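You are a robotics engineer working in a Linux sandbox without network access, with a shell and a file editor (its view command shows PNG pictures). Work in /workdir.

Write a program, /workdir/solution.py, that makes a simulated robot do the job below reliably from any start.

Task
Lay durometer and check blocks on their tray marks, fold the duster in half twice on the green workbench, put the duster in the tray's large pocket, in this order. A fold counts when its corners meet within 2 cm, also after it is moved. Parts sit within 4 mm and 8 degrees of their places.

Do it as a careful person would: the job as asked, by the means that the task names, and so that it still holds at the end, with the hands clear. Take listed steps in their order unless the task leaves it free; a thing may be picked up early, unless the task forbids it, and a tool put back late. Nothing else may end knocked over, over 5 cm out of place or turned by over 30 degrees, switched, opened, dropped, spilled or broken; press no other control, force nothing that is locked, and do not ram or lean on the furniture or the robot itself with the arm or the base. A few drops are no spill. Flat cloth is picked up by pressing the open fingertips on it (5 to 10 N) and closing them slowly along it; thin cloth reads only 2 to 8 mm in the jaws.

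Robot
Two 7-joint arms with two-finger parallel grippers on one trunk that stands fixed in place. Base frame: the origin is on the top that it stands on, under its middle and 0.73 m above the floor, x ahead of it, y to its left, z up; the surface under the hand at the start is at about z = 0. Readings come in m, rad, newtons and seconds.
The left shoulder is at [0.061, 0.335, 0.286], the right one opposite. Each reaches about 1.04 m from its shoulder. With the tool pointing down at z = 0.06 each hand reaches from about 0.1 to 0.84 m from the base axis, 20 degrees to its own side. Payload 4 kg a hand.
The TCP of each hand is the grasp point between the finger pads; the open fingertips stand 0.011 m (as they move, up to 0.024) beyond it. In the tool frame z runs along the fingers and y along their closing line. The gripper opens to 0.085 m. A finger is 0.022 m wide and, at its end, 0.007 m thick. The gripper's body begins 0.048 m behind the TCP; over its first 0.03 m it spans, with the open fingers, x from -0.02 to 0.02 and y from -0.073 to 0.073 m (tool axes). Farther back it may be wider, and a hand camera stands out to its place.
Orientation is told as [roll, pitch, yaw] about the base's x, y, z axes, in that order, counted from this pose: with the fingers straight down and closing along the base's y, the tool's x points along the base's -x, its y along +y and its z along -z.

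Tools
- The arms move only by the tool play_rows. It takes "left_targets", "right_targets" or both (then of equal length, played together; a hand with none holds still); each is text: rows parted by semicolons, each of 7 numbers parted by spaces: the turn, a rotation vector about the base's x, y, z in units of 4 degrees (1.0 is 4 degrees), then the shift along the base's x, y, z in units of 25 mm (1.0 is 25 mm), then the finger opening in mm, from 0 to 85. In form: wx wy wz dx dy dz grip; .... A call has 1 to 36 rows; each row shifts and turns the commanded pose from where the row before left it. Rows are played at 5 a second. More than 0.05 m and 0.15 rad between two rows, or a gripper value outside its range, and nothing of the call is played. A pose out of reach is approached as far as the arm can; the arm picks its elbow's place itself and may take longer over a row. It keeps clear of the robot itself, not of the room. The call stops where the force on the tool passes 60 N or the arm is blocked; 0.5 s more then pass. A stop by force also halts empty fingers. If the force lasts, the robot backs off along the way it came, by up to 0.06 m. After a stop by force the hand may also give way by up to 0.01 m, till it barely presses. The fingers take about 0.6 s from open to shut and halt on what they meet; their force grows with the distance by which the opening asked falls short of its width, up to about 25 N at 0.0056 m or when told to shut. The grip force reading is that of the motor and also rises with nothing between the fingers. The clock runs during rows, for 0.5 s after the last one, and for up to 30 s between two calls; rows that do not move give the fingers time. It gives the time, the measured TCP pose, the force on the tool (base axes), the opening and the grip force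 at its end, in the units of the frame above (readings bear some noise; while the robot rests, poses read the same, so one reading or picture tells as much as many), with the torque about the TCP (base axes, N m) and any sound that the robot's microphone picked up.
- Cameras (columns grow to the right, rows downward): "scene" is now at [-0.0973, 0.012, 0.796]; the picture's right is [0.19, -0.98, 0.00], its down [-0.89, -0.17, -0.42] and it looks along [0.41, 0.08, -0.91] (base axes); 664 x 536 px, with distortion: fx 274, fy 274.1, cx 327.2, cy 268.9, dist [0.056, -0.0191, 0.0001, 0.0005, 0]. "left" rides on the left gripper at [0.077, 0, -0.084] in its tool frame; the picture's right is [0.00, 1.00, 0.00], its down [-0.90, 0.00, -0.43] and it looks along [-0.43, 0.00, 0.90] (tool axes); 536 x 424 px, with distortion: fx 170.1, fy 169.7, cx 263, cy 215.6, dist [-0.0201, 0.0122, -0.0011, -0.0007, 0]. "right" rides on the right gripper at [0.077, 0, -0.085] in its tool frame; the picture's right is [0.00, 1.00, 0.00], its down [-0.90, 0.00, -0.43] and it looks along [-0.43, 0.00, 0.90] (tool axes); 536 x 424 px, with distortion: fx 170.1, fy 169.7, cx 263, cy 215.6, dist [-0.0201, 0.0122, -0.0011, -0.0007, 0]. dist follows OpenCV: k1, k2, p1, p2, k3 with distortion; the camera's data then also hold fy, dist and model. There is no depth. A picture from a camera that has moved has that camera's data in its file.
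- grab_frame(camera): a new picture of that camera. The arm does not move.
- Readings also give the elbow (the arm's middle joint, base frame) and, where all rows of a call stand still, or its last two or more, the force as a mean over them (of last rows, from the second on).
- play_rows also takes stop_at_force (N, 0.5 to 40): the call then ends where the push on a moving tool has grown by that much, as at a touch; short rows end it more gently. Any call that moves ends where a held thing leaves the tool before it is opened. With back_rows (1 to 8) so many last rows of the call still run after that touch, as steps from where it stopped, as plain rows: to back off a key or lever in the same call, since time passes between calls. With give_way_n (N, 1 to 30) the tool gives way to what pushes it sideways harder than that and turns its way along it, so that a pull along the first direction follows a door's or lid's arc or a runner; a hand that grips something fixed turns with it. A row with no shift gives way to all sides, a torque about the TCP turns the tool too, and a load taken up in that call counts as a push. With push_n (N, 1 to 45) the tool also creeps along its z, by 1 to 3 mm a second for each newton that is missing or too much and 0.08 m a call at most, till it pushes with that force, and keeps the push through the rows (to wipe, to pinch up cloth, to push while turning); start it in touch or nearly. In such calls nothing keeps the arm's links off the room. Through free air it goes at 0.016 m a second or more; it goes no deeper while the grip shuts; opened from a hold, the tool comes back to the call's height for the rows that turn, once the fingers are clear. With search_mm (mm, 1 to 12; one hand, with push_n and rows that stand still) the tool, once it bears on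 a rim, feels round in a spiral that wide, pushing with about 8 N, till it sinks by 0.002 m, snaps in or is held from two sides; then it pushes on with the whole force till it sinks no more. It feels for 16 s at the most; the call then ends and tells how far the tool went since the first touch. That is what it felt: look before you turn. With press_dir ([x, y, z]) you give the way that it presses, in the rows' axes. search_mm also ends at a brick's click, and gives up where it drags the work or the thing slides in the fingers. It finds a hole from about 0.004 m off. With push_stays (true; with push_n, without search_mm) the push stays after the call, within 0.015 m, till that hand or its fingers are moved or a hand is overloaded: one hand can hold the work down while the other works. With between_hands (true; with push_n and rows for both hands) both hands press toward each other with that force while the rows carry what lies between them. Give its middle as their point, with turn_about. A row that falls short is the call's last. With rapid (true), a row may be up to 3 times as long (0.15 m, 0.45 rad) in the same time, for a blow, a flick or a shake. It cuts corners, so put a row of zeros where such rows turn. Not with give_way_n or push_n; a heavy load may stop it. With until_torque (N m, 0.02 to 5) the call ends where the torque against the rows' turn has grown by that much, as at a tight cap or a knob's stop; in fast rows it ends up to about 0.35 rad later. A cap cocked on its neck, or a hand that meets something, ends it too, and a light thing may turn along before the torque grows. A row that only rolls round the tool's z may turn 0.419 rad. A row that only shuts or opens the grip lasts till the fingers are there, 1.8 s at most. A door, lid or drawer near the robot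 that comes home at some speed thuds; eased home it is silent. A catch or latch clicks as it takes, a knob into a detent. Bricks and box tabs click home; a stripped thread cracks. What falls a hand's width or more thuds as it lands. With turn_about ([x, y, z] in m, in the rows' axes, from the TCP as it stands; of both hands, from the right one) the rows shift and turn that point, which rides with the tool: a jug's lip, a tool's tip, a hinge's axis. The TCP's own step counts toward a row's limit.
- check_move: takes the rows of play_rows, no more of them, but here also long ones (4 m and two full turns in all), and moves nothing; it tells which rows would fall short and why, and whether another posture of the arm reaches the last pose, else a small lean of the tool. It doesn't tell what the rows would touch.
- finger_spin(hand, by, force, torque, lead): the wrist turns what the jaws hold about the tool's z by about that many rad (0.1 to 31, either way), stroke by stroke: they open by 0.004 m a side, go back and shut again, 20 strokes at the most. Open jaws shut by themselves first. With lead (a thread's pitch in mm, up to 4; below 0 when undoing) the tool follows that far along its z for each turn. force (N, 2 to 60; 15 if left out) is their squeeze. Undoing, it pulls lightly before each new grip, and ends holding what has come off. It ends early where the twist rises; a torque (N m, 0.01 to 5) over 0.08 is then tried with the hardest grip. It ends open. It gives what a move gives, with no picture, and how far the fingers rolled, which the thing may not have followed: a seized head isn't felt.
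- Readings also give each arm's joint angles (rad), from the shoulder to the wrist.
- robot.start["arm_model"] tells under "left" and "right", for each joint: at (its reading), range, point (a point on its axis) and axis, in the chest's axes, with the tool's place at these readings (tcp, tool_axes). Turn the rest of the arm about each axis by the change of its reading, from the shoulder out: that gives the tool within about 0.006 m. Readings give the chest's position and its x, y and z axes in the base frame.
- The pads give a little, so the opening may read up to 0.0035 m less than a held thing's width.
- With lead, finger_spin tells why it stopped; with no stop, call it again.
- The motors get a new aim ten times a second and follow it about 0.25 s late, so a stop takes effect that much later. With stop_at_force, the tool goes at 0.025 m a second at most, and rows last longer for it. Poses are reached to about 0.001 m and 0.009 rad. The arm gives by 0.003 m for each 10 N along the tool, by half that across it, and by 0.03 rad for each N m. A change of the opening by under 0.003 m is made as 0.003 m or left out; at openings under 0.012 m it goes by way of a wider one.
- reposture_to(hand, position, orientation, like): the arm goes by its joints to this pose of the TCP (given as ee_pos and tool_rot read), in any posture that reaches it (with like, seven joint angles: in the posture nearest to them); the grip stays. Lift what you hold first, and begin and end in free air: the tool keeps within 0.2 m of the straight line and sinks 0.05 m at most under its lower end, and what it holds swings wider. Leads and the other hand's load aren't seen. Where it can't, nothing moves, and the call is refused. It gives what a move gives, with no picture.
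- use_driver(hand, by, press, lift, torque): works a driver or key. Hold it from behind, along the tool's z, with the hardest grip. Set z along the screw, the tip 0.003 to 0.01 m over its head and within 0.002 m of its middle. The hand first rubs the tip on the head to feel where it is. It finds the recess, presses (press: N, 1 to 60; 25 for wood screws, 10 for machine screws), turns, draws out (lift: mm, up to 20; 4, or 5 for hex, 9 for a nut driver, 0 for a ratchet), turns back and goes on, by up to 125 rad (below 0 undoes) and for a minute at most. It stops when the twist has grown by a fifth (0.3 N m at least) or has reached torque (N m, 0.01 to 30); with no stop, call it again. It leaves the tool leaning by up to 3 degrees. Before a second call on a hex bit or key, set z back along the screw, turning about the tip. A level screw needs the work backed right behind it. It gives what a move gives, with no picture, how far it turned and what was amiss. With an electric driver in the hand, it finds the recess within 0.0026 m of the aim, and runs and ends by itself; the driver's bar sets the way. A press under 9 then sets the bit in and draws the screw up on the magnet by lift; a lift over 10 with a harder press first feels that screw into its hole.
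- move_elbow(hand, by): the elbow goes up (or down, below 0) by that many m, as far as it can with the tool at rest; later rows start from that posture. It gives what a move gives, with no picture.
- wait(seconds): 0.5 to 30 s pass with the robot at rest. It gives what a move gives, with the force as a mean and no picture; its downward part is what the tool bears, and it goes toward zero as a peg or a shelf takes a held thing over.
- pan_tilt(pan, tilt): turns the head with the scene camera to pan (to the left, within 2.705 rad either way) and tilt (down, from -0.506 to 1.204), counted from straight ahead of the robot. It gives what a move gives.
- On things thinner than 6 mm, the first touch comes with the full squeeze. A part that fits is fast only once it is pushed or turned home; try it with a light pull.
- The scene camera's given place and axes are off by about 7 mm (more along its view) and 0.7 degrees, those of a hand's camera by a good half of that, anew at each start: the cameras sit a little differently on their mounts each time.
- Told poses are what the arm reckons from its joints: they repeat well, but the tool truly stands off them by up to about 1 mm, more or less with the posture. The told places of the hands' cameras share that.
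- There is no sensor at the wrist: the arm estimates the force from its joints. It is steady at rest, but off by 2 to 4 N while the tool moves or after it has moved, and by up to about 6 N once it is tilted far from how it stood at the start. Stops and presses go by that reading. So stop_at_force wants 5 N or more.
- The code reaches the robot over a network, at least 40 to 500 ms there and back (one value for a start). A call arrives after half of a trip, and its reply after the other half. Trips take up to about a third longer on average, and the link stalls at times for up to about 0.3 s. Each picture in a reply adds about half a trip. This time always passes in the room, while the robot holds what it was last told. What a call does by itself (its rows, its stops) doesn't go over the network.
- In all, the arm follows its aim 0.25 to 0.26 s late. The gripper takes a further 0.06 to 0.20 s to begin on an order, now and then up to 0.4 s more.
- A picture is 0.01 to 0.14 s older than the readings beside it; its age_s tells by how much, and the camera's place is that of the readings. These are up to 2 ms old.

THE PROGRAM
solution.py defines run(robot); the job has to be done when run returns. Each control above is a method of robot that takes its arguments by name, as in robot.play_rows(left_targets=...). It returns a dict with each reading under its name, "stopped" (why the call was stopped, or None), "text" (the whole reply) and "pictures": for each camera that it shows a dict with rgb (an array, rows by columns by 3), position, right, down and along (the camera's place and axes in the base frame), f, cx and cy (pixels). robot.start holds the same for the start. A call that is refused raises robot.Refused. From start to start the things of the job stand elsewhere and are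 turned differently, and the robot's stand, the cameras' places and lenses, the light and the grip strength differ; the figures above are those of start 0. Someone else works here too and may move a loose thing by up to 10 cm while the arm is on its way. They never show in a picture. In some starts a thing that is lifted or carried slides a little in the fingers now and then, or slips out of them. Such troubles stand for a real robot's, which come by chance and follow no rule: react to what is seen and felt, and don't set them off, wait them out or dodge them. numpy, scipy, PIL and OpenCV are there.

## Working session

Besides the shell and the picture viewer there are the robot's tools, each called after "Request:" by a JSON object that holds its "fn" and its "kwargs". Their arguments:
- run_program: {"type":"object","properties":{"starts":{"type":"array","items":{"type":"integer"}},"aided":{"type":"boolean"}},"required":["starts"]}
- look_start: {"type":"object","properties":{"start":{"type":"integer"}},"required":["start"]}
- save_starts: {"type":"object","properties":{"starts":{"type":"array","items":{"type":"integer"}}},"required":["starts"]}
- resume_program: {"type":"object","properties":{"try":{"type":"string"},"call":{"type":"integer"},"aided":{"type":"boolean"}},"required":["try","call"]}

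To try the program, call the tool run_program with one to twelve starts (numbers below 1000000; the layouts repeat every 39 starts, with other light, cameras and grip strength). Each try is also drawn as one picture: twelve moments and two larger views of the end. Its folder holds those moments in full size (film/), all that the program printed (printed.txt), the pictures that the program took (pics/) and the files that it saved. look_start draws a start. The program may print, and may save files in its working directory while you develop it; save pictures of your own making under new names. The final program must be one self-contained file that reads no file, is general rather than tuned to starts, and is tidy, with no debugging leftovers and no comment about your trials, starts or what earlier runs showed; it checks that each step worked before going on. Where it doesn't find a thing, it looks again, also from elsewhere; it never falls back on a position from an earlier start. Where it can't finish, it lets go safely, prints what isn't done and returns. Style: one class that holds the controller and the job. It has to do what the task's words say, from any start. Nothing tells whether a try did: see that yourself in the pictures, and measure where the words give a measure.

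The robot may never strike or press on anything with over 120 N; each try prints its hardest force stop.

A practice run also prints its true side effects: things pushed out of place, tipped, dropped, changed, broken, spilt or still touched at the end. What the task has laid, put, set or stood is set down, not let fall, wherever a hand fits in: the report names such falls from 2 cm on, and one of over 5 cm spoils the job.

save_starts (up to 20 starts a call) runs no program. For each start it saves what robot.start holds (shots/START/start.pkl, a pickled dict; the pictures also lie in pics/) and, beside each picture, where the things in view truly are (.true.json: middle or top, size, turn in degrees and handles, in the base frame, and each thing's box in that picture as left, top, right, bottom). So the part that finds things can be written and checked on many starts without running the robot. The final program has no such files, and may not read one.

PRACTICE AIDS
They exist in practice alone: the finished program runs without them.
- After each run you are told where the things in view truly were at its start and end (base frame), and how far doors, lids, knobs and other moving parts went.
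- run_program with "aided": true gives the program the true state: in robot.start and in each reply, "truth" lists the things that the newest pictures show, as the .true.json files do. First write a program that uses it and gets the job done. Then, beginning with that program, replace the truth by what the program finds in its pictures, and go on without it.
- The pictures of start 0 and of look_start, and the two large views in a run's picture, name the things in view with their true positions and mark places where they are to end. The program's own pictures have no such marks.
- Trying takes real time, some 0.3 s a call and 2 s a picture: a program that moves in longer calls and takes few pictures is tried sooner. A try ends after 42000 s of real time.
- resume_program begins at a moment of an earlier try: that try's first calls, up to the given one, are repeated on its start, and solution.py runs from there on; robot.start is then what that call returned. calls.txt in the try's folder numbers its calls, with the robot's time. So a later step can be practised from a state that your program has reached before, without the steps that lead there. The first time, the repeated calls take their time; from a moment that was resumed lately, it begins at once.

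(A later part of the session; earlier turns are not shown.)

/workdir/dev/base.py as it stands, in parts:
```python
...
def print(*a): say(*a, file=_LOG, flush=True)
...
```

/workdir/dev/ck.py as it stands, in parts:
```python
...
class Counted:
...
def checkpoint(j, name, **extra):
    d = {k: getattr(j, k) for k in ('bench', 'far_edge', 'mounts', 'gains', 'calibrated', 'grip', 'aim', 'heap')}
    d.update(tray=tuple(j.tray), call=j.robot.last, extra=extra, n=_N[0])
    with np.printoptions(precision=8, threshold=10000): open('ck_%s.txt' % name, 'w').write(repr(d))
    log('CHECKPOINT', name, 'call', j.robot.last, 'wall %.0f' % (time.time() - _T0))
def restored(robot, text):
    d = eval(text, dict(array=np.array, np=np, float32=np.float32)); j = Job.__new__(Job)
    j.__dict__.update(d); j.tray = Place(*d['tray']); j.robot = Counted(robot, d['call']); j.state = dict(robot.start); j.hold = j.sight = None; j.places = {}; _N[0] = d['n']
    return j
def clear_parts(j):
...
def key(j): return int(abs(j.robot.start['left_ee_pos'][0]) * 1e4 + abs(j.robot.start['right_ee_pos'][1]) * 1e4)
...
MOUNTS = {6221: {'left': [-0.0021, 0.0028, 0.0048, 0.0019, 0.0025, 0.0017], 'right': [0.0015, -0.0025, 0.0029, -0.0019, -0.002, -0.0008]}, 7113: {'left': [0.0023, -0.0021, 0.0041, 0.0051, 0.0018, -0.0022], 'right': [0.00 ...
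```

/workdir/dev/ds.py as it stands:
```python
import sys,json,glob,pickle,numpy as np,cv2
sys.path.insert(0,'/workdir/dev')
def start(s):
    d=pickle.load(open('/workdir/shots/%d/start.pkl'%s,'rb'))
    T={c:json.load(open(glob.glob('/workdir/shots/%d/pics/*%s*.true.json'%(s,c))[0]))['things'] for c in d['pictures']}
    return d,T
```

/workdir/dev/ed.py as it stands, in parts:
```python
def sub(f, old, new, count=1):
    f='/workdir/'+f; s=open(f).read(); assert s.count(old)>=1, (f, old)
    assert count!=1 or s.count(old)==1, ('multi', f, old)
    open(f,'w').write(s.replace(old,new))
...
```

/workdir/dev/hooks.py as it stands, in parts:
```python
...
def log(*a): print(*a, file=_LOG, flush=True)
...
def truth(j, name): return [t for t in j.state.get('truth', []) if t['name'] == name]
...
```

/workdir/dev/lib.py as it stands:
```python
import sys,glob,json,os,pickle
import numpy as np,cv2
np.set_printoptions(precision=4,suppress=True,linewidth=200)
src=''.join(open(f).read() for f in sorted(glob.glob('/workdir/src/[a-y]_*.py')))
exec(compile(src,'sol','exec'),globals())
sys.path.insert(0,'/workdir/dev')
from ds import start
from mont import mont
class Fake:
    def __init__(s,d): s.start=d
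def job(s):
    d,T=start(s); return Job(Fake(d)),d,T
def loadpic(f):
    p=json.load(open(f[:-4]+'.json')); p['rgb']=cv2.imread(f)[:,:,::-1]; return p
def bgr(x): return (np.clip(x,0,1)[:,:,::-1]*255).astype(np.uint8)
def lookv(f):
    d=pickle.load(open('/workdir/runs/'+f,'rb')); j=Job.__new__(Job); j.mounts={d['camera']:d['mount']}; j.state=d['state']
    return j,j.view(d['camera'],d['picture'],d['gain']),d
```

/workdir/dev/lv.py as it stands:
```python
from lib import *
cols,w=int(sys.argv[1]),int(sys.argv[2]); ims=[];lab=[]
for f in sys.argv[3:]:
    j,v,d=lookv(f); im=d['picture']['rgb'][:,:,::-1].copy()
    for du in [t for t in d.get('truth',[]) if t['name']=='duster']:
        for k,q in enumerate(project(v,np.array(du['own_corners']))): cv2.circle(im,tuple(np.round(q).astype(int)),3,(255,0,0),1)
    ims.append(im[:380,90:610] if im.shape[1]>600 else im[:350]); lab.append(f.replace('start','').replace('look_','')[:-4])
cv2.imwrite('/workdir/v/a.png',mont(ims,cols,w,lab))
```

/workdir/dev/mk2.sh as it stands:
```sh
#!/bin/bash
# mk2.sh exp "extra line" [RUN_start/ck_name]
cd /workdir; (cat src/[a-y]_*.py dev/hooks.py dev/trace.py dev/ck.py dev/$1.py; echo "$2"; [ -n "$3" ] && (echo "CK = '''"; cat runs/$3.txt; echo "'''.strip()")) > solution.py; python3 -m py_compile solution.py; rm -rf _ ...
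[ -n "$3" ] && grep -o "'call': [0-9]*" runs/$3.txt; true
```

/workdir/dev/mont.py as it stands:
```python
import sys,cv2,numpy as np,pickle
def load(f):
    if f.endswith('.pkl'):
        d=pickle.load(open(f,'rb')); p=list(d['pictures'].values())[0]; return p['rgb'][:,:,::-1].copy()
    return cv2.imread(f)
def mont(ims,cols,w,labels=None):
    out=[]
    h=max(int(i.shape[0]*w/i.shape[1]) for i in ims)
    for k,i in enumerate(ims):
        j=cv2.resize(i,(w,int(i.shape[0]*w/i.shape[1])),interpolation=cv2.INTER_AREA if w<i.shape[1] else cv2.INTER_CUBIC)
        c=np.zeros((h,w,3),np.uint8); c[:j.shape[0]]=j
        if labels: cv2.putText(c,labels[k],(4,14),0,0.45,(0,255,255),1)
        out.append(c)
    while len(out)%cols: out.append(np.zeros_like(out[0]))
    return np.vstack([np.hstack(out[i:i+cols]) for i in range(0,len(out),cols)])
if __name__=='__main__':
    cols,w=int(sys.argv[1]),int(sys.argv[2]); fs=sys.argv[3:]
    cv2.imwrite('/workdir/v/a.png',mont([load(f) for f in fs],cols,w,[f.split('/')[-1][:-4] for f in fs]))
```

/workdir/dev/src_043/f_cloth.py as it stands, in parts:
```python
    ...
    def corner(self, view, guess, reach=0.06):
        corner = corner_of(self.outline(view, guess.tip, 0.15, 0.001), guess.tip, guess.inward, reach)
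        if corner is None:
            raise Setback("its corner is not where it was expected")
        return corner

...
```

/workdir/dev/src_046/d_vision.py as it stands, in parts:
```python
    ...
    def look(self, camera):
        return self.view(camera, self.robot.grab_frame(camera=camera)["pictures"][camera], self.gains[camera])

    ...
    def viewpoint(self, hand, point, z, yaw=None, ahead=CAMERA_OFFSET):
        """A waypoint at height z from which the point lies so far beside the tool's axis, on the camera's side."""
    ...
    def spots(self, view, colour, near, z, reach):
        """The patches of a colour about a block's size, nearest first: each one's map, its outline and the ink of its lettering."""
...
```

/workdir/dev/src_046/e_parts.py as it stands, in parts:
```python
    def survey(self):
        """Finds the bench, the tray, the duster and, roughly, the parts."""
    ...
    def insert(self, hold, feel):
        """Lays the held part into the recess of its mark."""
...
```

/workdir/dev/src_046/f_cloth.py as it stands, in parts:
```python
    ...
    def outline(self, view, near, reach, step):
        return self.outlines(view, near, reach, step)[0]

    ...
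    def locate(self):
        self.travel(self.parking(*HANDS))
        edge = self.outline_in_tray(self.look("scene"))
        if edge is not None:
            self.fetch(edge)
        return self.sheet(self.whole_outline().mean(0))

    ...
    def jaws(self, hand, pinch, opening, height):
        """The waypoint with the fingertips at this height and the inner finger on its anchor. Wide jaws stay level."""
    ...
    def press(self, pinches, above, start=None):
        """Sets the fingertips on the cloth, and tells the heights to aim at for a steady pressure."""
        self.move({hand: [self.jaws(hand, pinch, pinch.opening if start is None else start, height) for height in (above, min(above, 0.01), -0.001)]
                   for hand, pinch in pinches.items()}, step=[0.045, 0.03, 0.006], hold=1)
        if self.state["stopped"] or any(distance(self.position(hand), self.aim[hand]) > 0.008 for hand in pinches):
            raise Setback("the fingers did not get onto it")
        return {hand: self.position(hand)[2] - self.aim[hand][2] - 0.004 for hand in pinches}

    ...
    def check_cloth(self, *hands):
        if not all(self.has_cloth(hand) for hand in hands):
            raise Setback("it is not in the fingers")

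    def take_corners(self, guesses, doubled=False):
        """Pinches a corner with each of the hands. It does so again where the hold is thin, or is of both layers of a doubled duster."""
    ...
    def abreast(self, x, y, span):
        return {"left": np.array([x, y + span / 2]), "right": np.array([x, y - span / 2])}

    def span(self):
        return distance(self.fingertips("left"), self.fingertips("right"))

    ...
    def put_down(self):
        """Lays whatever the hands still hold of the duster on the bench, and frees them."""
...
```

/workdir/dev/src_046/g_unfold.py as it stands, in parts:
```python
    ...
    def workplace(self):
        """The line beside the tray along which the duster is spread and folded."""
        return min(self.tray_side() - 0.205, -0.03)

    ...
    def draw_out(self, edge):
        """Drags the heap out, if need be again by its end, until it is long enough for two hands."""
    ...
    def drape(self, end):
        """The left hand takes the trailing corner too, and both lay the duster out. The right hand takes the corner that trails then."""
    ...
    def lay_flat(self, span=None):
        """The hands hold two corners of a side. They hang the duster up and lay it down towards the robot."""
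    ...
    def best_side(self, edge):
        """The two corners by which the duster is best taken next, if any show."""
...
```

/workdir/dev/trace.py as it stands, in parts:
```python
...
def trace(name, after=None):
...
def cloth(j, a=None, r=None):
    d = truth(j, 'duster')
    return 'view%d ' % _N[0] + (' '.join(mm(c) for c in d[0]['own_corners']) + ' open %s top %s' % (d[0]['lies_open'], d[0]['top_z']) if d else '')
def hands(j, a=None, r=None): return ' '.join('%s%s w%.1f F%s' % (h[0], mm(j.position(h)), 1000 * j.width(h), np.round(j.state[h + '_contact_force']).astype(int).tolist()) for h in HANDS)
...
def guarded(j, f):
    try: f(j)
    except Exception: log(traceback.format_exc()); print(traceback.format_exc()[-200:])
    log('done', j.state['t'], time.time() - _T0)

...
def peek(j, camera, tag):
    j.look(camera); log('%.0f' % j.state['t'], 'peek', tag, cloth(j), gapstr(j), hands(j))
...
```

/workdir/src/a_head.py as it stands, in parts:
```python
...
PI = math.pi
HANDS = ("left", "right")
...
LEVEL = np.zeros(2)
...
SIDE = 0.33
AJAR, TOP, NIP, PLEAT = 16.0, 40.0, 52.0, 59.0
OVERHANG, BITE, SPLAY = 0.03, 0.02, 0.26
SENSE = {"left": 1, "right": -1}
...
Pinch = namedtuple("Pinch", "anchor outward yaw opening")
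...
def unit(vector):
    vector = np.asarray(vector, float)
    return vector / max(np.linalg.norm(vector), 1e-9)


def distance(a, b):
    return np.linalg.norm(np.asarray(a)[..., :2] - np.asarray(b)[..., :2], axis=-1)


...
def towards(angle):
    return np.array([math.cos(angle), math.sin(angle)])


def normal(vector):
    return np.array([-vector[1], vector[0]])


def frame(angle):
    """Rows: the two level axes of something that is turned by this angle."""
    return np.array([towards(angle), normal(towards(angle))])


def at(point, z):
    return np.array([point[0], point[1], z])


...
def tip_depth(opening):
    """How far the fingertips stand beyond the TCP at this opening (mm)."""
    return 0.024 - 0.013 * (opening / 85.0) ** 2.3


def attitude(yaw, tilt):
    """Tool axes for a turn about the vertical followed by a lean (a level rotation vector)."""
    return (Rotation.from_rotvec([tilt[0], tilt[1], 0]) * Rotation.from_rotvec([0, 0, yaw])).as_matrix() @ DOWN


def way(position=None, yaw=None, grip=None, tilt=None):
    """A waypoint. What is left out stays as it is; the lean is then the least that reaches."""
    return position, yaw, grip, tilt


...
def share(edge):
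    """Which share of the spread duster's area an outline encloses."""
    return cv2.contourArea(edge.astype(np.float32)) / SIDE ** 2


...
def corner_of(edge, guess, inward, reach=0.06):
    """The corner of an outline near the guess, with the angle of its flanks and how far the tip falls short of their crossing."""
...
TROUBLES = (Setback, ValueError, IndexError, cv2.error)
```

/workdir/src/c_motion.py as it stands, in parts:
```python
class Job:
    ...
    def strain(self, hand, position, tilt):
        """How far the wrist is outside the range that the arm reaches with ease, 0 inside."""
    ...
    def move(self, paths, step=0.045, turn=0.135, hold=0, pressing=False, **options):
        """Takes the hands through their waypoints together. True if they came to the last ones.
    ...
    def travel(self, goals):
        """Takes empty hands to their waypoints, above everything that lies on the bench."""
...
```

View /workdir/v/a.png

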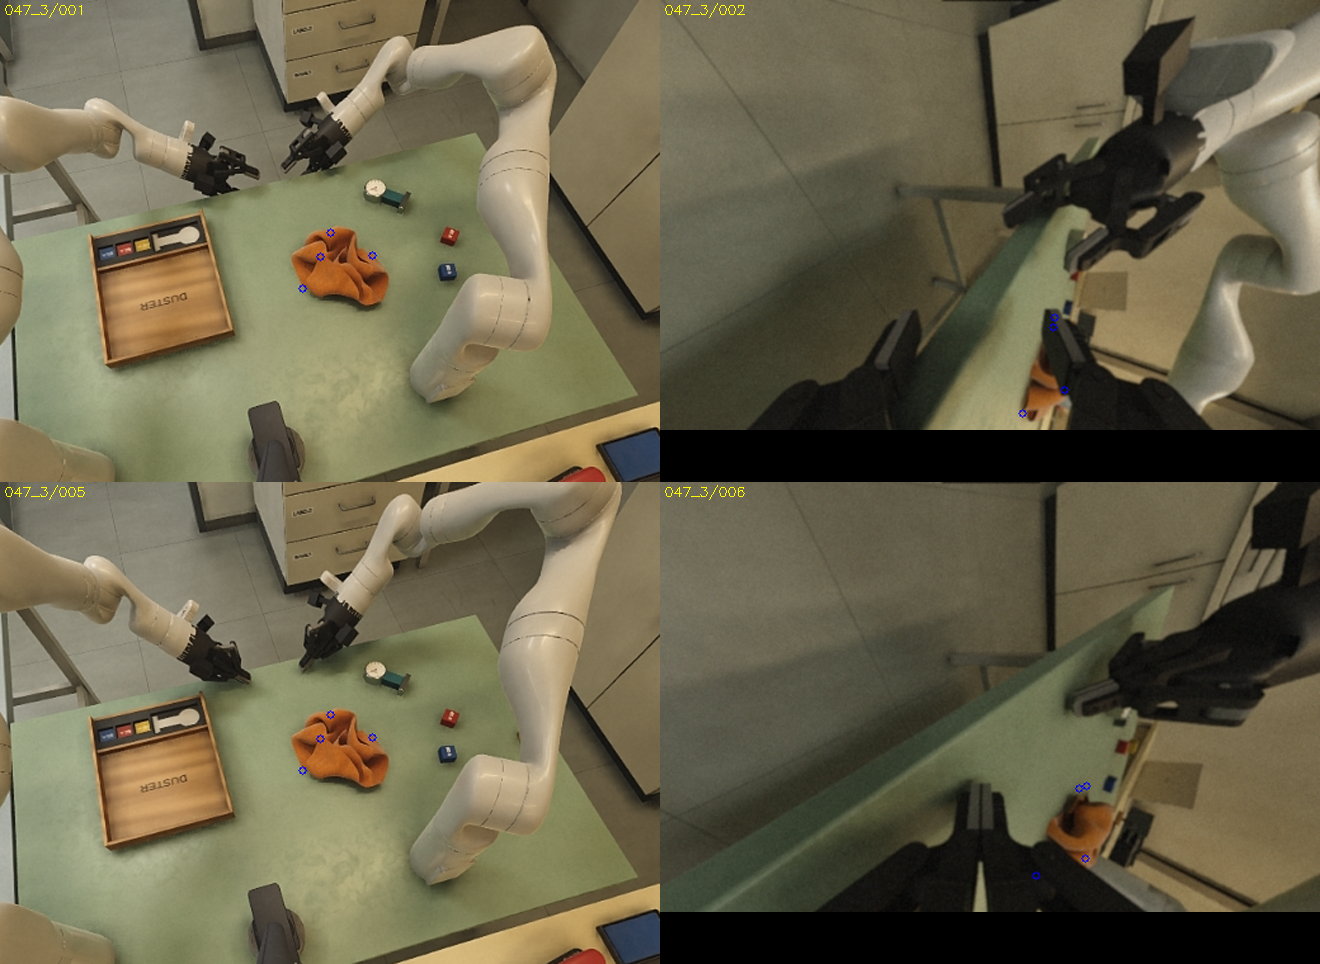

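```bash
cd /workdir; cat dev/ed.py; cat > src/h_clamp.py <<'E'

    # ---------------------------------------------- holding the duster's faces

    def slide(self, spots, *stations):
        """Presses on the duster at two spots and takes it along. A station tells how far it is then shifted, and turned about their middle."""
        middle = (spots["left"] + spots["right"]) / 2

        def pins(shift, turn):
            return {hand: Pinch(middle + shift + (spot - middle) @ frame(turn), LEVEL, PI + turn - stations[-1][1] / 2, PIN) for hand, spot in spots.items()}

        self.travel({hand: self.jaws(hand, pin, PIN, 0.04) for hand, pin in pins(LEVEL, 0.0).items()})
        heights = self.press(pins(LEVEL, 0.0), 0.02)
        path = [(pins(*station), 0.002) for station in stations] + [(pins(*stations[-1]), lift) for lift in (0.003, 0.012, 0.05)]
        self.move({hand: [self.jaws(hand, pin[hand], PIN, heights[hand] + lift) for pin, lift in path] for hand in HANDS}, step=0.02, pressing=True)

    def sideways(self, hand, tip, slant, opening=0.0, roll=0.0):
        """The waypoint of a hand that points in from its own side, with the lower fingertip at this place. Aloft it swings so as to reach."""
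        for splay in sorted(SPLAY + np.linspace(-0.6, 0.6, 13), key=lambda angle: abs(angle - SPLAY)):
            tilt, yaw = -slant * normal(towards(-SENSE[hand] * (PI / 2 + splay))), PI - SENSE[hand] * (splay + roll)
            axes = attitude(yaw, tilt)
            position = tip + axes[:, 1] * SENSE[hand] * opening / 2000 - axes[:, 2] * tip_depth(opening)
            if tip[2] < 0.1 or self.strain(hand, position, tilt) == 0:
                break
        return way(position, yaw, opening, tilt)

    def overhang(self, hand, guess):
        """Where the duster's side crosses the bench's far edge, and how far it seems to reach beyond."""
        view = self.look(hand)
        edge = self.outline(view, guess, 0.12, 0.001)
        side = np.median([SENSE[hand] * (SENSE[hand] * edge[np.abs(edge[:, 0] - self.far_edge - ahead) < 0.002, 1]).max()
                          for ahead in np.arange(-0.008, 0.009, 0.004)])
        return side, edge[np.abs(edge[:, 1] - side) < 0.025, 0].max() - self.far_edge

    def clamp(self, y, width):
        """Takes the two corners that hang over the bench's far edge by their faces."""
        guesses = self.abreast(self.far_edge, y, width)
        self.travel({hand: self.viewpoint(hand, point, 0.09, PI) for hand, point in self.abreast(self.far_edge, y, max(width, 0.22)).items()})
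        sides = {hand: self.overhang(hand, guesses[hand])[0] for hand in HANDS}
        path = [(-0.03, 0.05, 60.0), (-0.02, -0.032, 60.0), (BITE, -0.032, 60.0), (BITE, -0.014, 60.0), (BITE, -0.004, 44.0), (BITE, -0.002, 28.0),
                (BITE, -0.001, 14.0), (BITE, 0.0, 0.0)]
        self.move({hand: [self.sideways(hand, np.array([self.far_edge + CLEARANCE, side - SENSE[hand] * inside, z]), SLANT, opening)
                          for inside, z, opening in path] for hand, side in sides.items()}, step=[0.045, 0.03, 0.02, 0.01, 0.006, 0.006, 0.006, 0.006], hold=2)
        self.check_cloth(*HANDS)
        return sides

    def clamped(self, points, height, roll, slant=SLANT):
        return {hand: self.sideways(hand, at(point, height), slant, 0.0, roll) for hand, point in points.items()}

    def lay_off(self, points, height, slant):
        """Opens the fingers and draws them out sideways from under the corners."""
        self.move({hand: [self.sideways(hand, at(point + (0.0, SENSE[hand] * out), height + rise), slant, opening)
                          for out, rise, opening in ((0.0, 0.0, 14.0), (0.0, 0.0, 14.0), (0.03, 0.004, 14.0), (0.04, 0.05, 14.0))]
                   for hand, point in points.items()}, step=0.012)
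E
cd dev; python3 - <<'E'
from ed import *
sub(A,'''OVERHANG, BITE, SPLAY = 0.03, 0.02, 0.26''','''OVERHANG, CLEARANCE, BITE = 0.036, 0.022, 0.02
PIN, SLANT, SPLAY = 30.0, 1.05, 0.1''')
E
cat > p1.py <<'E'
for n in ('overhang', 'slide', 'clamp'): trace(n, lambda j, a, r: cloth(j) + ' ' + hands(j))
def flat(j):
    sheet, turns = None, 0
    for _ in range(8):
        try:
            sheet = sheet or j.locate()
            if share(sheet.edge) > 0.8 and abs(sheet.angle) < 0.3 and max(sheet.corners[k].blunt for k in (0, 3)) < 0.016: return sheet
            corners = j.best_side(sheet.edge) if share(sheet.edge) > 0.42 + 0.15 * min(turns, 3) else None
            if corners:
                j.take_corners(corners, doubled=share(sheet.edge) < 0.6)
                sheet, turns = j.lay_flat(min(j.span() - 0.003, 0.25) if j.span() > 0.24 else None), turns + 1
            else:
                j.drape(j.draw_out(sheet.edge)); sheet, turns = j.lay_flat(), 0
        except TROUBLES as setback:
            log('SETBACK', setback); j.put_down(); sheet = None
def prep(j):
    j.survey(); j.far_edge = truth(j, 'green workbench')[0]['top'][0] + 0.34
    for h, m in MOUNTS.get(key(j), {}).items(): j.mounts[h] = np.array(m)
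    clear_parts(j)
    sheet = flat(j)
    j.move({'right': way()})
    checkpoint(j, 'flat', middle=sheet.middle)
def run(robot): guarded(Job(Counted(robot, 0)), prep)
E
./mk2.sh p1 ""; python3 - <<'E'
import sys; sys.path.insert(0,'/workdir/dev')
from lib import *
for s in (2,3,5,6,8,10,11,12,13,14,21,36):
    j,d,T=job(s); b=[t for t in T if 'bench' in t['name']][0]; print(s,b['top'],b['size'])
E
```

```text
def sub(f, old, new, count=1):
    f='/workdir/'+f; s=open(f).read(); assert s.count(old)>=1, (f, old)
    assert count!=1 or s.count(old)==1, ('multi', f, old)
    open(f,'w').write(s.replace(old,new))
A,C,D,P,F,G,H,I='src/a_head.py','src/c_motion.py','src/d_vision.py','src/e_parts.py','src/f_cloth.py','src/g_unfold.py','src/h_fold.py','src/i_job.py'Traceback (most recent call last):
  File "<stdin>", line 4, in <module>
TypeError: string indices must be integers, not 'str'
```

```bash
cd /workdir/dev; python3 - <<'E'
import sys; sys.path.insert(0,'/workdir/dev')
from lib import *
out=[]
for s in range(39):
    j,d,T=job(s); b=[t for t in (T['scene'] if 'scene' in T else T) if 'bench' in t['name']][0]; out.append((s,round(b['top'][0]+.34,2),round(b['top'][1]+.137-.205,3),b['size'][0]))
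print(out)
E
```

```text
[(0, 0.61, 0.015, 1.105), (1, 0.61, 0.015, 1.105), (2, 0.56, 0.065, 1.105), (3, 0.61, -0.185, 1.105), (4, 0.51, -0.085, 1.105), (5, 0.56, 0.065, 1.105), (6, 0.56, -0.136, 1.105), (7, 0.61, 0.015, 1.105), (8, 0.51, 0.065, 1.105), (9, 0.51, 0.015, 1.105), (10, 0.51, 0.065, 1.105), (11, 0.56, 0.064, 1.105), (12, 0.56, 0.065, 1.105), (13, 0.51, -0.185, 1.105), (14, 0.56, -0.035, 1.105), (15, 0.56, -0.136, 1.105), (16, 0.56, -0.035, 1.105), (17, 0.61, 0.065, 1.105), (18, 0.56, -0.085, 1.105), (19, 0.56, 0.015, 1.105), (20, 0.56, 0.065, 1.105), (21, 0.56, -0.035, 1.105), (22, 0.61, 0.015, 1.105), (23, 0.56, -0.035, 1.105), (24, 0.51, -0.035, 1.105), (25, 0.61, 0.015, 1.105), (26, 0.56, -0.035, 1.105), (27, 0.61, 0.015, 1.105), (28, 0.61, 0.015, 1.105), (29, 0.61, 0.015, 1.105), (30, 0.61, 0.015, 1.105), (31, 0.56, 0.065, 1.105), (32, 0.56, 0.064, 1.105), (33, 0.51, 0.015, 1.105), (34, 0.56, 0.064, 1.105), (35, 0.56, 0.015, 1.105), (36, 0.56, -0.235, 1.105), (37, 0.56, -0.085, 1.105), (38, 0.56, -0.035, 1.105)]
```

Request:
{"fn": "run_program", "kwargs": {"starts": [3,8,2,13], "aided": true}}

```text
start 3: the program ran to its end; ended at 201 s after 70 calls; force stops 0; side effects: hk gauge on the floor; hk red on the floor; hk blue on the floor; picture: runs/048_start3/film.png
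truly, at the start (base frame, m): dial durometer middle [0.494, -0.393, 0.012], turned -132.0 degrees; check block middle [0.257, -0.625, 0.01], turned -8.0 degrees; check block middle [0.347, -0.488, 0.01], turned 139.0 degrees; check block middle [0.265, -0.446, 0.01], turned 168.0 degrees; duster middle [0.347, -0.229, 0.022], its own corners [[0.438, -0.24, 0.014], [0.325, -0.144, 0.001], [0.362, -0.191, 0.05], [0.364, -0.315, 0.001]], 24% lying open; green workbench top [0.27, -0.117, 0.0], turned 90.0 degrees; tray's large pocket top [0.367, 0.145, 0.008], turned 90.0 degrees; wooden kit tray middle [0.41, 0.145, 0.015], turned 90.0 degrees
truly, at the end (base frame, m): check block middle [0.257, -0.625, 0.01], turned -8.0 degrees; duster middle [0.385, -0.19, 0.001], its own corners [[0.53, -0.377, 0.001], [0.248, -0.293, 0.012], [0.241, -0.009, 0.001], [0.568, -0.049, 0.006]], 98% lying open; green workbench top [0.27, -0.117, 0.0], turned 90.0 degrees; tray's large pocket top [0.367, 0.145, 0.008], turned 90.0 degrees; wooden kit tray middle [0.41, 0.145, 0.015], turned 90.0 degrees
truly, parts that move: stapler arm turns from 0 (shut) to 9 (open) degrees: -0 at the start, -0 to -0 on the way, -0 at the end

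start 8: the program ran to its end; ended at 142 s after 47 calls; force stops 0; side effects: hk gauge on the floor; hk red on the floor; hk blue on the floor; picture: runs/048_start8/film.png
truly, at the start (base frame, m): dial durometer middle [0.414, -0.071, 0.012], turned -19.0 degrees; check block middle [0.142, -0.119, 0.01], turned -116.0 degrees; check block middle [0.343, -0.361, 0.01], turned -8.0 degrees; check block middle [0.326, -0.256, 0.01], turned 65.0 degrees; duster middle [0.306, 0.076, 0.019], its own corners [[0.373, 0.022, 0.011], [0.369, 0.17, 0.022], [0.337, 0.142, 0.01], [0.275, -0.035, 0.001]], 27% lying open; green workbench top [0.17, 0.133, 0.0], turned 90.0 degrees; tray's large pocket top [0.267, 0.395, 0.008], turned 90.0 degrees; wooden kit tray middle [0.31, 0.395, 0.015], turned 90.0 degrees
truly, at the end (base frame, m): check block middle [0.142, -0.119, 0.01], turned -116.0 degrees; duster middle [0.319, -0.05, 0.002], its own corners [[0.208, -0.175, 0.008], [0.455, -0.224, 0.019], [0.491, 0.101, 0.001], [0.208, 0.106, 0.014]], 89% lying open; green workbench top [0.17, 0.133, 0.0], turned 90.0 degrees; tray's large pocket top [0.267, 0.395, 0.008], turned 90.0 degrees; wooden kit tray middle [0.31, 0.395, 0.015], turned 90.0 degrees

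start 2: the program ran to its end; ended at 134 s after 45 calls; force stops 0; side effects: hk yellow on the floor; hk red on the floor; hk blue on the floor; picture: runs/048_start2/film.png
truly, at the start (base frame, m): dial durometer middle [0.191, -0.134, 0.012], turned -142.0 degrees; check block middle [0.419, -0.275, 0.01], turned 104.0 degrees; check block middle [0.329, -0.188, 0.01], turned -104.0 degrees; check block middle [0.331, -0.252, 0.01], turned -56.0 degrees; duster middle [0.338, 0.043, 0.019], its own corners [[0.427, 0.015, 0.016], [0.369, 0.114, 0.001], [0.335, 0.111, 0.022], [0.277, -0.044, 0.001]], 27% lying open; green workbench top [0.22, 0.133, 0.0], turned 90.0 degrees; tray's large pocket top [0.317, 0.395, 0.008], turned 90.0 degrees; wooden kit tray middle [0.36, 0.395, 0.015], turned 90.0 degrees
truly, at the end (base frame, m): dial durometer middle [0.191, -0.204, 0.012], turned -147.0 degrees; check block middle [0.065, -1.173, -0.72], turned -81.0 degrees; duster middle [0.346, -0.016, 0.001], its own corners [[0.169, 0.124, 0.013], [0.246, -0.145, 0.002], [0.53, -0.165, 0.001], [0.487, 0.164, 0.003]], 95% lying open; green workbench top [0.22, 0.133, 0.0], turned 90.0 degrees; tray's large pocket top [0.317, 0.395, 0.008], turned 90.0 degrees; wooden kit tray middle [0.36, 0.395, 0.015], turned 90.0 degrees
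truly, parts that move: stapler arm turns from 0 (shut) to 9 (open) degrees: -0 at the start, -0 to -0 on the way, -0 at the end

start 13: the program ran to its end; ended at 156 s after 58 calls; force stops 0; side effects: hk gauge on the floor; hk red on the floor; hk blue on the floor; picture: runs/048_start13/film.png
truly, at the start (base frame, m): dial durometer middle [0.394, -0.573, 0.012], turned -22.0 degrees; check block middle [0.238, -0.598, 0.01], turned 136.0 degrees; check block middle [0.252, -0.418, 0.01], turned 124.0 degrees; check block middle [0.44, -0.437, 0.01], turned -34.0 degrees; duster middle [0.269, -0.259, 0.021], its own corners [[0.355, -0.272, 0.021], [0.279, -0.18, 0.001], [0.308, -0.208, 0.048], [0.229, -0.349, 0.001]], 24% lying open; green workbench top [0.17, -0.117, 0.0], turned 90.0 degrees; tray's large pocket top [0.267, 0.145, 0.008], turned 90.0 degrees; wooden kit tray middle [0.31, 0.145, 0.015], turned 90.0 degrees
truly, at the end (base frame, m):
```

```bash
cd /workdir; for s in 3 8 2 13; do echo "== $s"; grep -E "sheet|CHECK|SETBACK|done|Trace" runs/048_start$s/log.txt | cut -c1-250 | tail -5; done; cd dev; python3 lv.py 2 600 $(for s in 3 8 2 13; do ls ../runs/048_start$s/look_*.pkl | tail -1 | sed 's#../runs/##'; done)
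```

```text
== 3
SETBACK it is not in the fingers
116 sheet [[0.385, -0.213]] -> S((389 -215) (181 138) a-7 b(17 5 4 45) E0.21) view9 (347 -156 2) (313 -132 2) (315 -134 1) (431 -189 1) open 0.22 top 0.053 gaps 10(-34 24 0) 20(-32 22 -1) 21(2 -2 -1) max 41
200 sheet [[0.38, -0.184]] -> S((387 -190) (330 328) a-7 b(3 4 38 1) E0.98) view14 (530 -377 1) (248 -293 12) (241 -9 1) (568 -49 6) open 0.98 top 0.012 gaps  max 0
CHECKPOINT flat call 70 wall 1271
done 201.1 1270.514454126358
== 8
54 sheet [[0.29, 0.074]] -> S((298 75) (213 147) a43 b(31 16 14 18) E0.28) view3 (373 22 11) (369 170 22) (337 142 10) (275 -35 1) open 0.27 top 0.061 gaps 21(-32 -28 -12) max 44
140 sheet [[0.32, -0.03]] -> S((335 -51) (299 328) a-5 b(5 2 11 5) E0.90) view8 (208 -175 8) (455 -224 19) (491 101 1) (208 106 14) open 0.89 top 0.029 gaps  max 0
CHECKPOINT flat call 47 wall 853
done 141.8 852.7532966136932
== 2
52 sheet [[0.314, 0.042]] -> S((320 37) (197 173) a-20 b(5 36 20 51) E0.27) view3 (427 15 16) (369 114 1) (335 111 22) (277 -44 1) open 0.27 top 0.066 gaps 21(-34 -3 21) max 40
133 sheet [[0.37, -0.03]] -> S((349 -17) (326 327) a6 b(8 0 26 1) E0.96) view8 (169 124 13) (246 -145 2) (530 -165 1) (487 164 3) open 0.95 top 0.018 gaps  max 0
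CHECKPOINT flat call 45 wall 759
done 134.1 759.1742761135101
== 13
50 sheet [[0.27, -0.28]] -> S((258 -273) (140 191) a-29 b(16 18 4 13) E0.24) view3 
72 sheet [[0.417, -0.352] 0.2200] -> S((363 -359) (151 214) a-21 b(3 8 25 15) E0.27) view6 
154 sheet [[0.32, -0.22]] -> S((312 -240) (328 324) a-4 b(5 13 2 5) E0.97) view11 
CHECKPOINT flat call 58 wall 889
done 155.4 889.3777339458466
```

View /workdir/v/a.png

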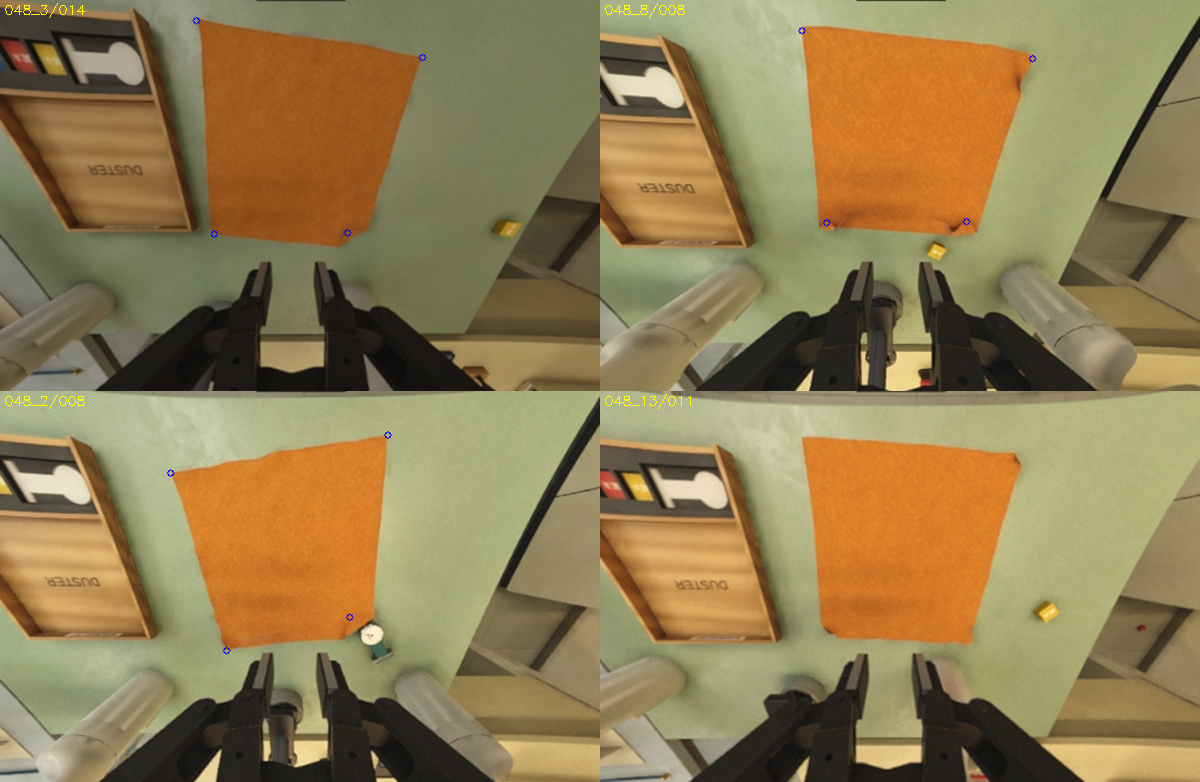

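```bash
cd /workdir; cat >> src/h_clamp.py <<'E'

    def push_out(self, sheet):
        """Slides the duster until its far side hangs over the bench's edge."""
        axes = frame(sheet.angle)
        ends = {"left": sheet.corners[0].tip, "right": sheet.corners[3].tip}
        inset = min(0.05, sheet.half[1] - 0.05)
        spots = {hand: end - np.array([0.06, SENSE[hand] * inset]) @ axes for hand, end in ends.items()}
        goal = np.array([self.far_edge + OVERHANG - 0.06, self.workplace()])
        self.slide(spots, (goal - (spots["left"] + spots["right"]) / 2, -sheet.angle))

    def double(self, y, width):
        """Hangs the duster up by its far corners, lays its lower half down, and the upper half back onto it."""
        sides = self.clamp(y, width)
        span = sides["left"] - sides["right"] - 2 * BITE - 0.003

        def station(ahead, height, roll):
            return self.clamped(self.abreast(self.far_edge + ahead, y, span), height, roll)

        self.convey(station(0.025, 0.04, 0.3), station(0.035, 0.2, 1.0), station(0.05, 0.345, 1.2), hold=2)
        self.convey(station(0.05, 0.25, 1.2), station(-0.07, 0.175, 1.3), station(-0.22, 0.15, 1.3))
        self.convey(station(-0.18, 0.14, 1.1), station(-0.11, 0.075, 0.5), step=0.025)
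        corners = {}
        for hand, guess in self.abreast(self.far_edge - 0.025, y, width).items():
            corners[hand] = corner_of(self.outline(self.look(hand), guess, 0.12, 0.001), guess, unit((-1, -SENSE[hand])))
        points = {hand: corner.tip - (OVERHANG - CLEARANCE, SENSE[hand] * BITE) for hand, corner in corners.items()}
        middle = (points["left"] + points["right"]) / 2
        points = {hand: middle + unit(point - middle) * min(distance(point, middle), span / 2) for hand, point in points.items()}
        self.convey(self.clamped({hand: point - (0.015, 0.0) for hand, point in points.items()}, 0.022, 0.15, 0.85), self.clamped(points, 0.009, 0.0, 0.8), step=0.015)
        self.lay_off(points, 0.009, 0.8)
        return corners
E
cd dev; cat > f1.py <<'E'
for n in ('overhang', 'slide', 'clamp', 'double', 'lay_off'): trace(n, lambda j, a, r: cloth(j) + ' ' + hands(j))
_convey = Job.convey
def convey(j, *a, **k):
    _convey(j, *a, **k)
    if PEEK: peek(j, PEEK, 'convey')
Job.convey = convey
_clamp = Job.clamp
def clamp(j, *a):
    r = _clamp(j, *a); peek(j, 'left', 'clamped'); peek(j, 'right', 'clamped'); return r
Job.clamp = clamp
PEEK = 'scene'
def go(j):
    sheet = j.sheet(j.extra['middle'])
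    j.push_out(sheet); checkpoint(j, 'out')
    j.double(j.workplace(), SIDE)
    strip = j.sheet(np.array([j.far_edge - 0.11, j.workplace()]), 0.2)
    j.move({'right': way()}); checkpoint(j, 'strip', middle=strip.middle)
def run(robot): guarded(restored(robot, CK), go)
E
./mk2.sh f1 "" 048_start2/ck_flat
```

```text
'call': 45
```

Request:
{"fn": "resume_program", "kwargs": {"try": "048_start2", "call": 45, "aided": true}}

```text
start 2: the program ran to its end; ended at 180 s after 26 calls; force stops 0; side effects: hk yellow on the floor; hk red on the floor; hk blue on the floor; picture: runs/049_start2/film.png
truly, at the start (base frame, m): dial durometer middle [0.191, -0.134, 0.012], turned -142.0 degrees; check block middle [0.419, -0.275, 0.01], turned 104.0 degrees; check block middle [0.329, -0.188, 0.01], turned -104.0 degrees; check block middle [0.331, -0.252, 0.01], turned -56.0 degrees; duster middle [0.338, 0.043, 0.019], its own corners [[0.427, 0.015, 0.016], [0.369, 0.114, 0.001], [0.335, 0.111, 0.022], [0.277, -0.044, 0.001]], 27% lying open; green workbench top [0.22, 0.133, 0.0], turned 90.0 degrees; tray's large pocket top [0.317, 0.395, 0.008], turned 90.0 degrees; wooden kit tray middle [0.36, 0.395, 0.015], turned 90.0 degrees
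truly, at the end (base frame, m): dial durometer middle [0.191, -0.204, 0.012], turned -147.0 degrees; check block middle [0.065, -1.173, -0.72], turned -81.0 degrees; duster middle [0.464, -0.029, 0.002], its own corners [[0.546, 0.132, 0.001], [0.549, -0.191, 0.005], [0.544, -0.191, 0.004], [0.535, 0.137, 0.004]], 52% lying open; green workbench top [0.22, 0.133, 0.0], turned 90.0 degrees; tray's large pocket top [0.317, 0.395, 0.008], turned 90.0 degrees; wooden kit tray middle [0.36, 0.395, 0.015], turned 90.0 degrees
truly, parts that move: stapler arm turns from 0 (shut) to 9 (open) degrees: -0 at the start, -0 to -0 on the way, -0 at the end
```

```bash
cd /workdir; cut -c1-330 runs/049_start2/log.txt; cd dev; python3 lv.py 4 400 $(ls ../runs/049_start2/look_*.pkl | tail -12| sed 's#../runs/##')
```

```text
136 sheet [[0.349, -0.017]] -> S((349 -17) (326 327) a6 b(8 1 26 1) E0.97) view9 (169 124 13) (246 -145 2) (530 -165 1) (487 164 3) open 0.95 top 0.018 gaps  max 0
144 slide [{l:[0.439, 0.106] r:[0.463, -0.12]} [[0.085, -0.023] -0.1037]] -> None view9 (263 129 10) (312 -152 13) (590 -194 -16) (588 135 -7) open 0.94 top 0.013 l(536 83 72) w30.1 F[1, 1, -1] r(536 -143 73) w30.1 F[1, -1, 1]
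CHECKPOINT out call 50 wall 703
145 overhang [left [0.56, 0.135]] -> [0.1330 0.0280] view10 (263 129 10) (312 -152 13) (590 -194 -16) (588 135 -7) open 0.94 top 0.013 l(483 136 90) w30.1 F[0, 0, -1] r(483 -195 89) w30.1 F[1, 0, 2]
145 overhang [right [0.56, -0.195]] -> [-0.1960 0.0280] view11 (263 129 10) (312 -152 13) (590 -194 -16) (588 135 -7) open 0.94 top 0.013 l(483 136 90) w30.1 F[0, 0, -1] r(483 -195 89) w30.1 F[1, 0, 2]
152 clamp [-0.0300 0.3300] -> {l:0.1330 r:-0.1960} view11 (265 129 10) (312 -152 13) (598 -193 14) (589 133 15) open 0.95 top 0.015 l(586 133 15) w1.6 F[-2, 1, -2] r(585 -196 15) w1.6 F[3, 3, 6]
152 peek clamped view12 (265 129 10) (312 -152 13) (598 -193 14) (589 133 15) open 0.95 top 0.015  gaps  max 0 l(586 133 15) w1.6 F[-2, 1, -2] r(585 -196 15) w1.6 F[3, 3, 6]
152 peek clamped view13 (265 129 10) (312 -152 13) (598 -193 14) (589 133 15) open 0.95 top 0.015  gaps  max 0 l(586 133 15) w1.6 F[-2, 1, -2] r(585 -196 15) w1.6 F[3, 3, 6]
156 peek convey view14 (564 113 30) (572 -182 40) (615 -186 363) (612 134 357) open 0.12 top 0.363  gaps  max 0 l(611 134 354) w1.6 F[-3, 2, -6] r(612 -194 355) w1.6 F[1, 2, -1]
160 peek convey view15 (540 132 1) (544 -189 4) (345 -185 170) (343 133 165) open 0.64 top 0.17  gaps  max 0 l(342 133 163) w1.6 F[-1, 2, -6] r(342 -194 162) w1.6 F[1, 2, 0]
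163 peek convey view16 (540 132 1) (544 -189 4) (463 -188 90) (454 134 87) open 0.55 top 0.09  gaps  max 0 l(452 134 86) w1.6 F[-4, 2, -6] r(453 -194 86) w1.6 F[3, 0, 1]
167 peek convey view19 (546 132 1) (549 -191 5) (541 -184 25) (528 130 27) open 0.52 top 0.027  gaps 21(-8 7 20) 30(-18 -2 26) max 31 l(526 129 26) w1.6 F[-2, 2, -5] r(529 -186 27) w1.6 F[0, 2, 3]
170 lay_off [{l:[0.524, 0.112] r:[0.528, -0.169]} 0.0090 0.8000] -> None view19 (546 132 1) (549 -191 5) (544 -191 4) (535 137 4) open 0.52 top 0.016 l(525 164 82) w13.4 F[-2, 2, -5] r(529 -222 81) w13.4 F[1, 0, -1]
170 double [-0.0300 0.3300] -> {l:C(538 132 in-133 a95 b4) r:C(542 -189 in136 a94 b3)} view19 (546 132 1) (549 -191 5) (544 -191 4) (535 137 4) open 0.52 top 0.016 l(525 164 82) w13.4 F[-2, 2, -5] r(529 -222 81) w13.4 F[1, 0, -1]
reposture left [0.571, 0.44, 1.218, 1.887, -0.459, 1.134, 0.278] [-0.415, 0.265, -0.136, 1.854, 0.037, 1.023, -0.276] 4.300000000000011
178 sheet [[0.45, -0.03] 0.2000] -> S((465 -30) (166 332) a1 b(6 1 2 4) E0.51) view20 (546 132 1) (549 -191 5) (544 -191 4) (535 137 4) open 0.52 top 0.016 gaps 21(-5 0 -1) 30(-11 5 3) max 12
CHECKPOINT strip call 71 wall 916
done 179.4 916.1763167381287
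```

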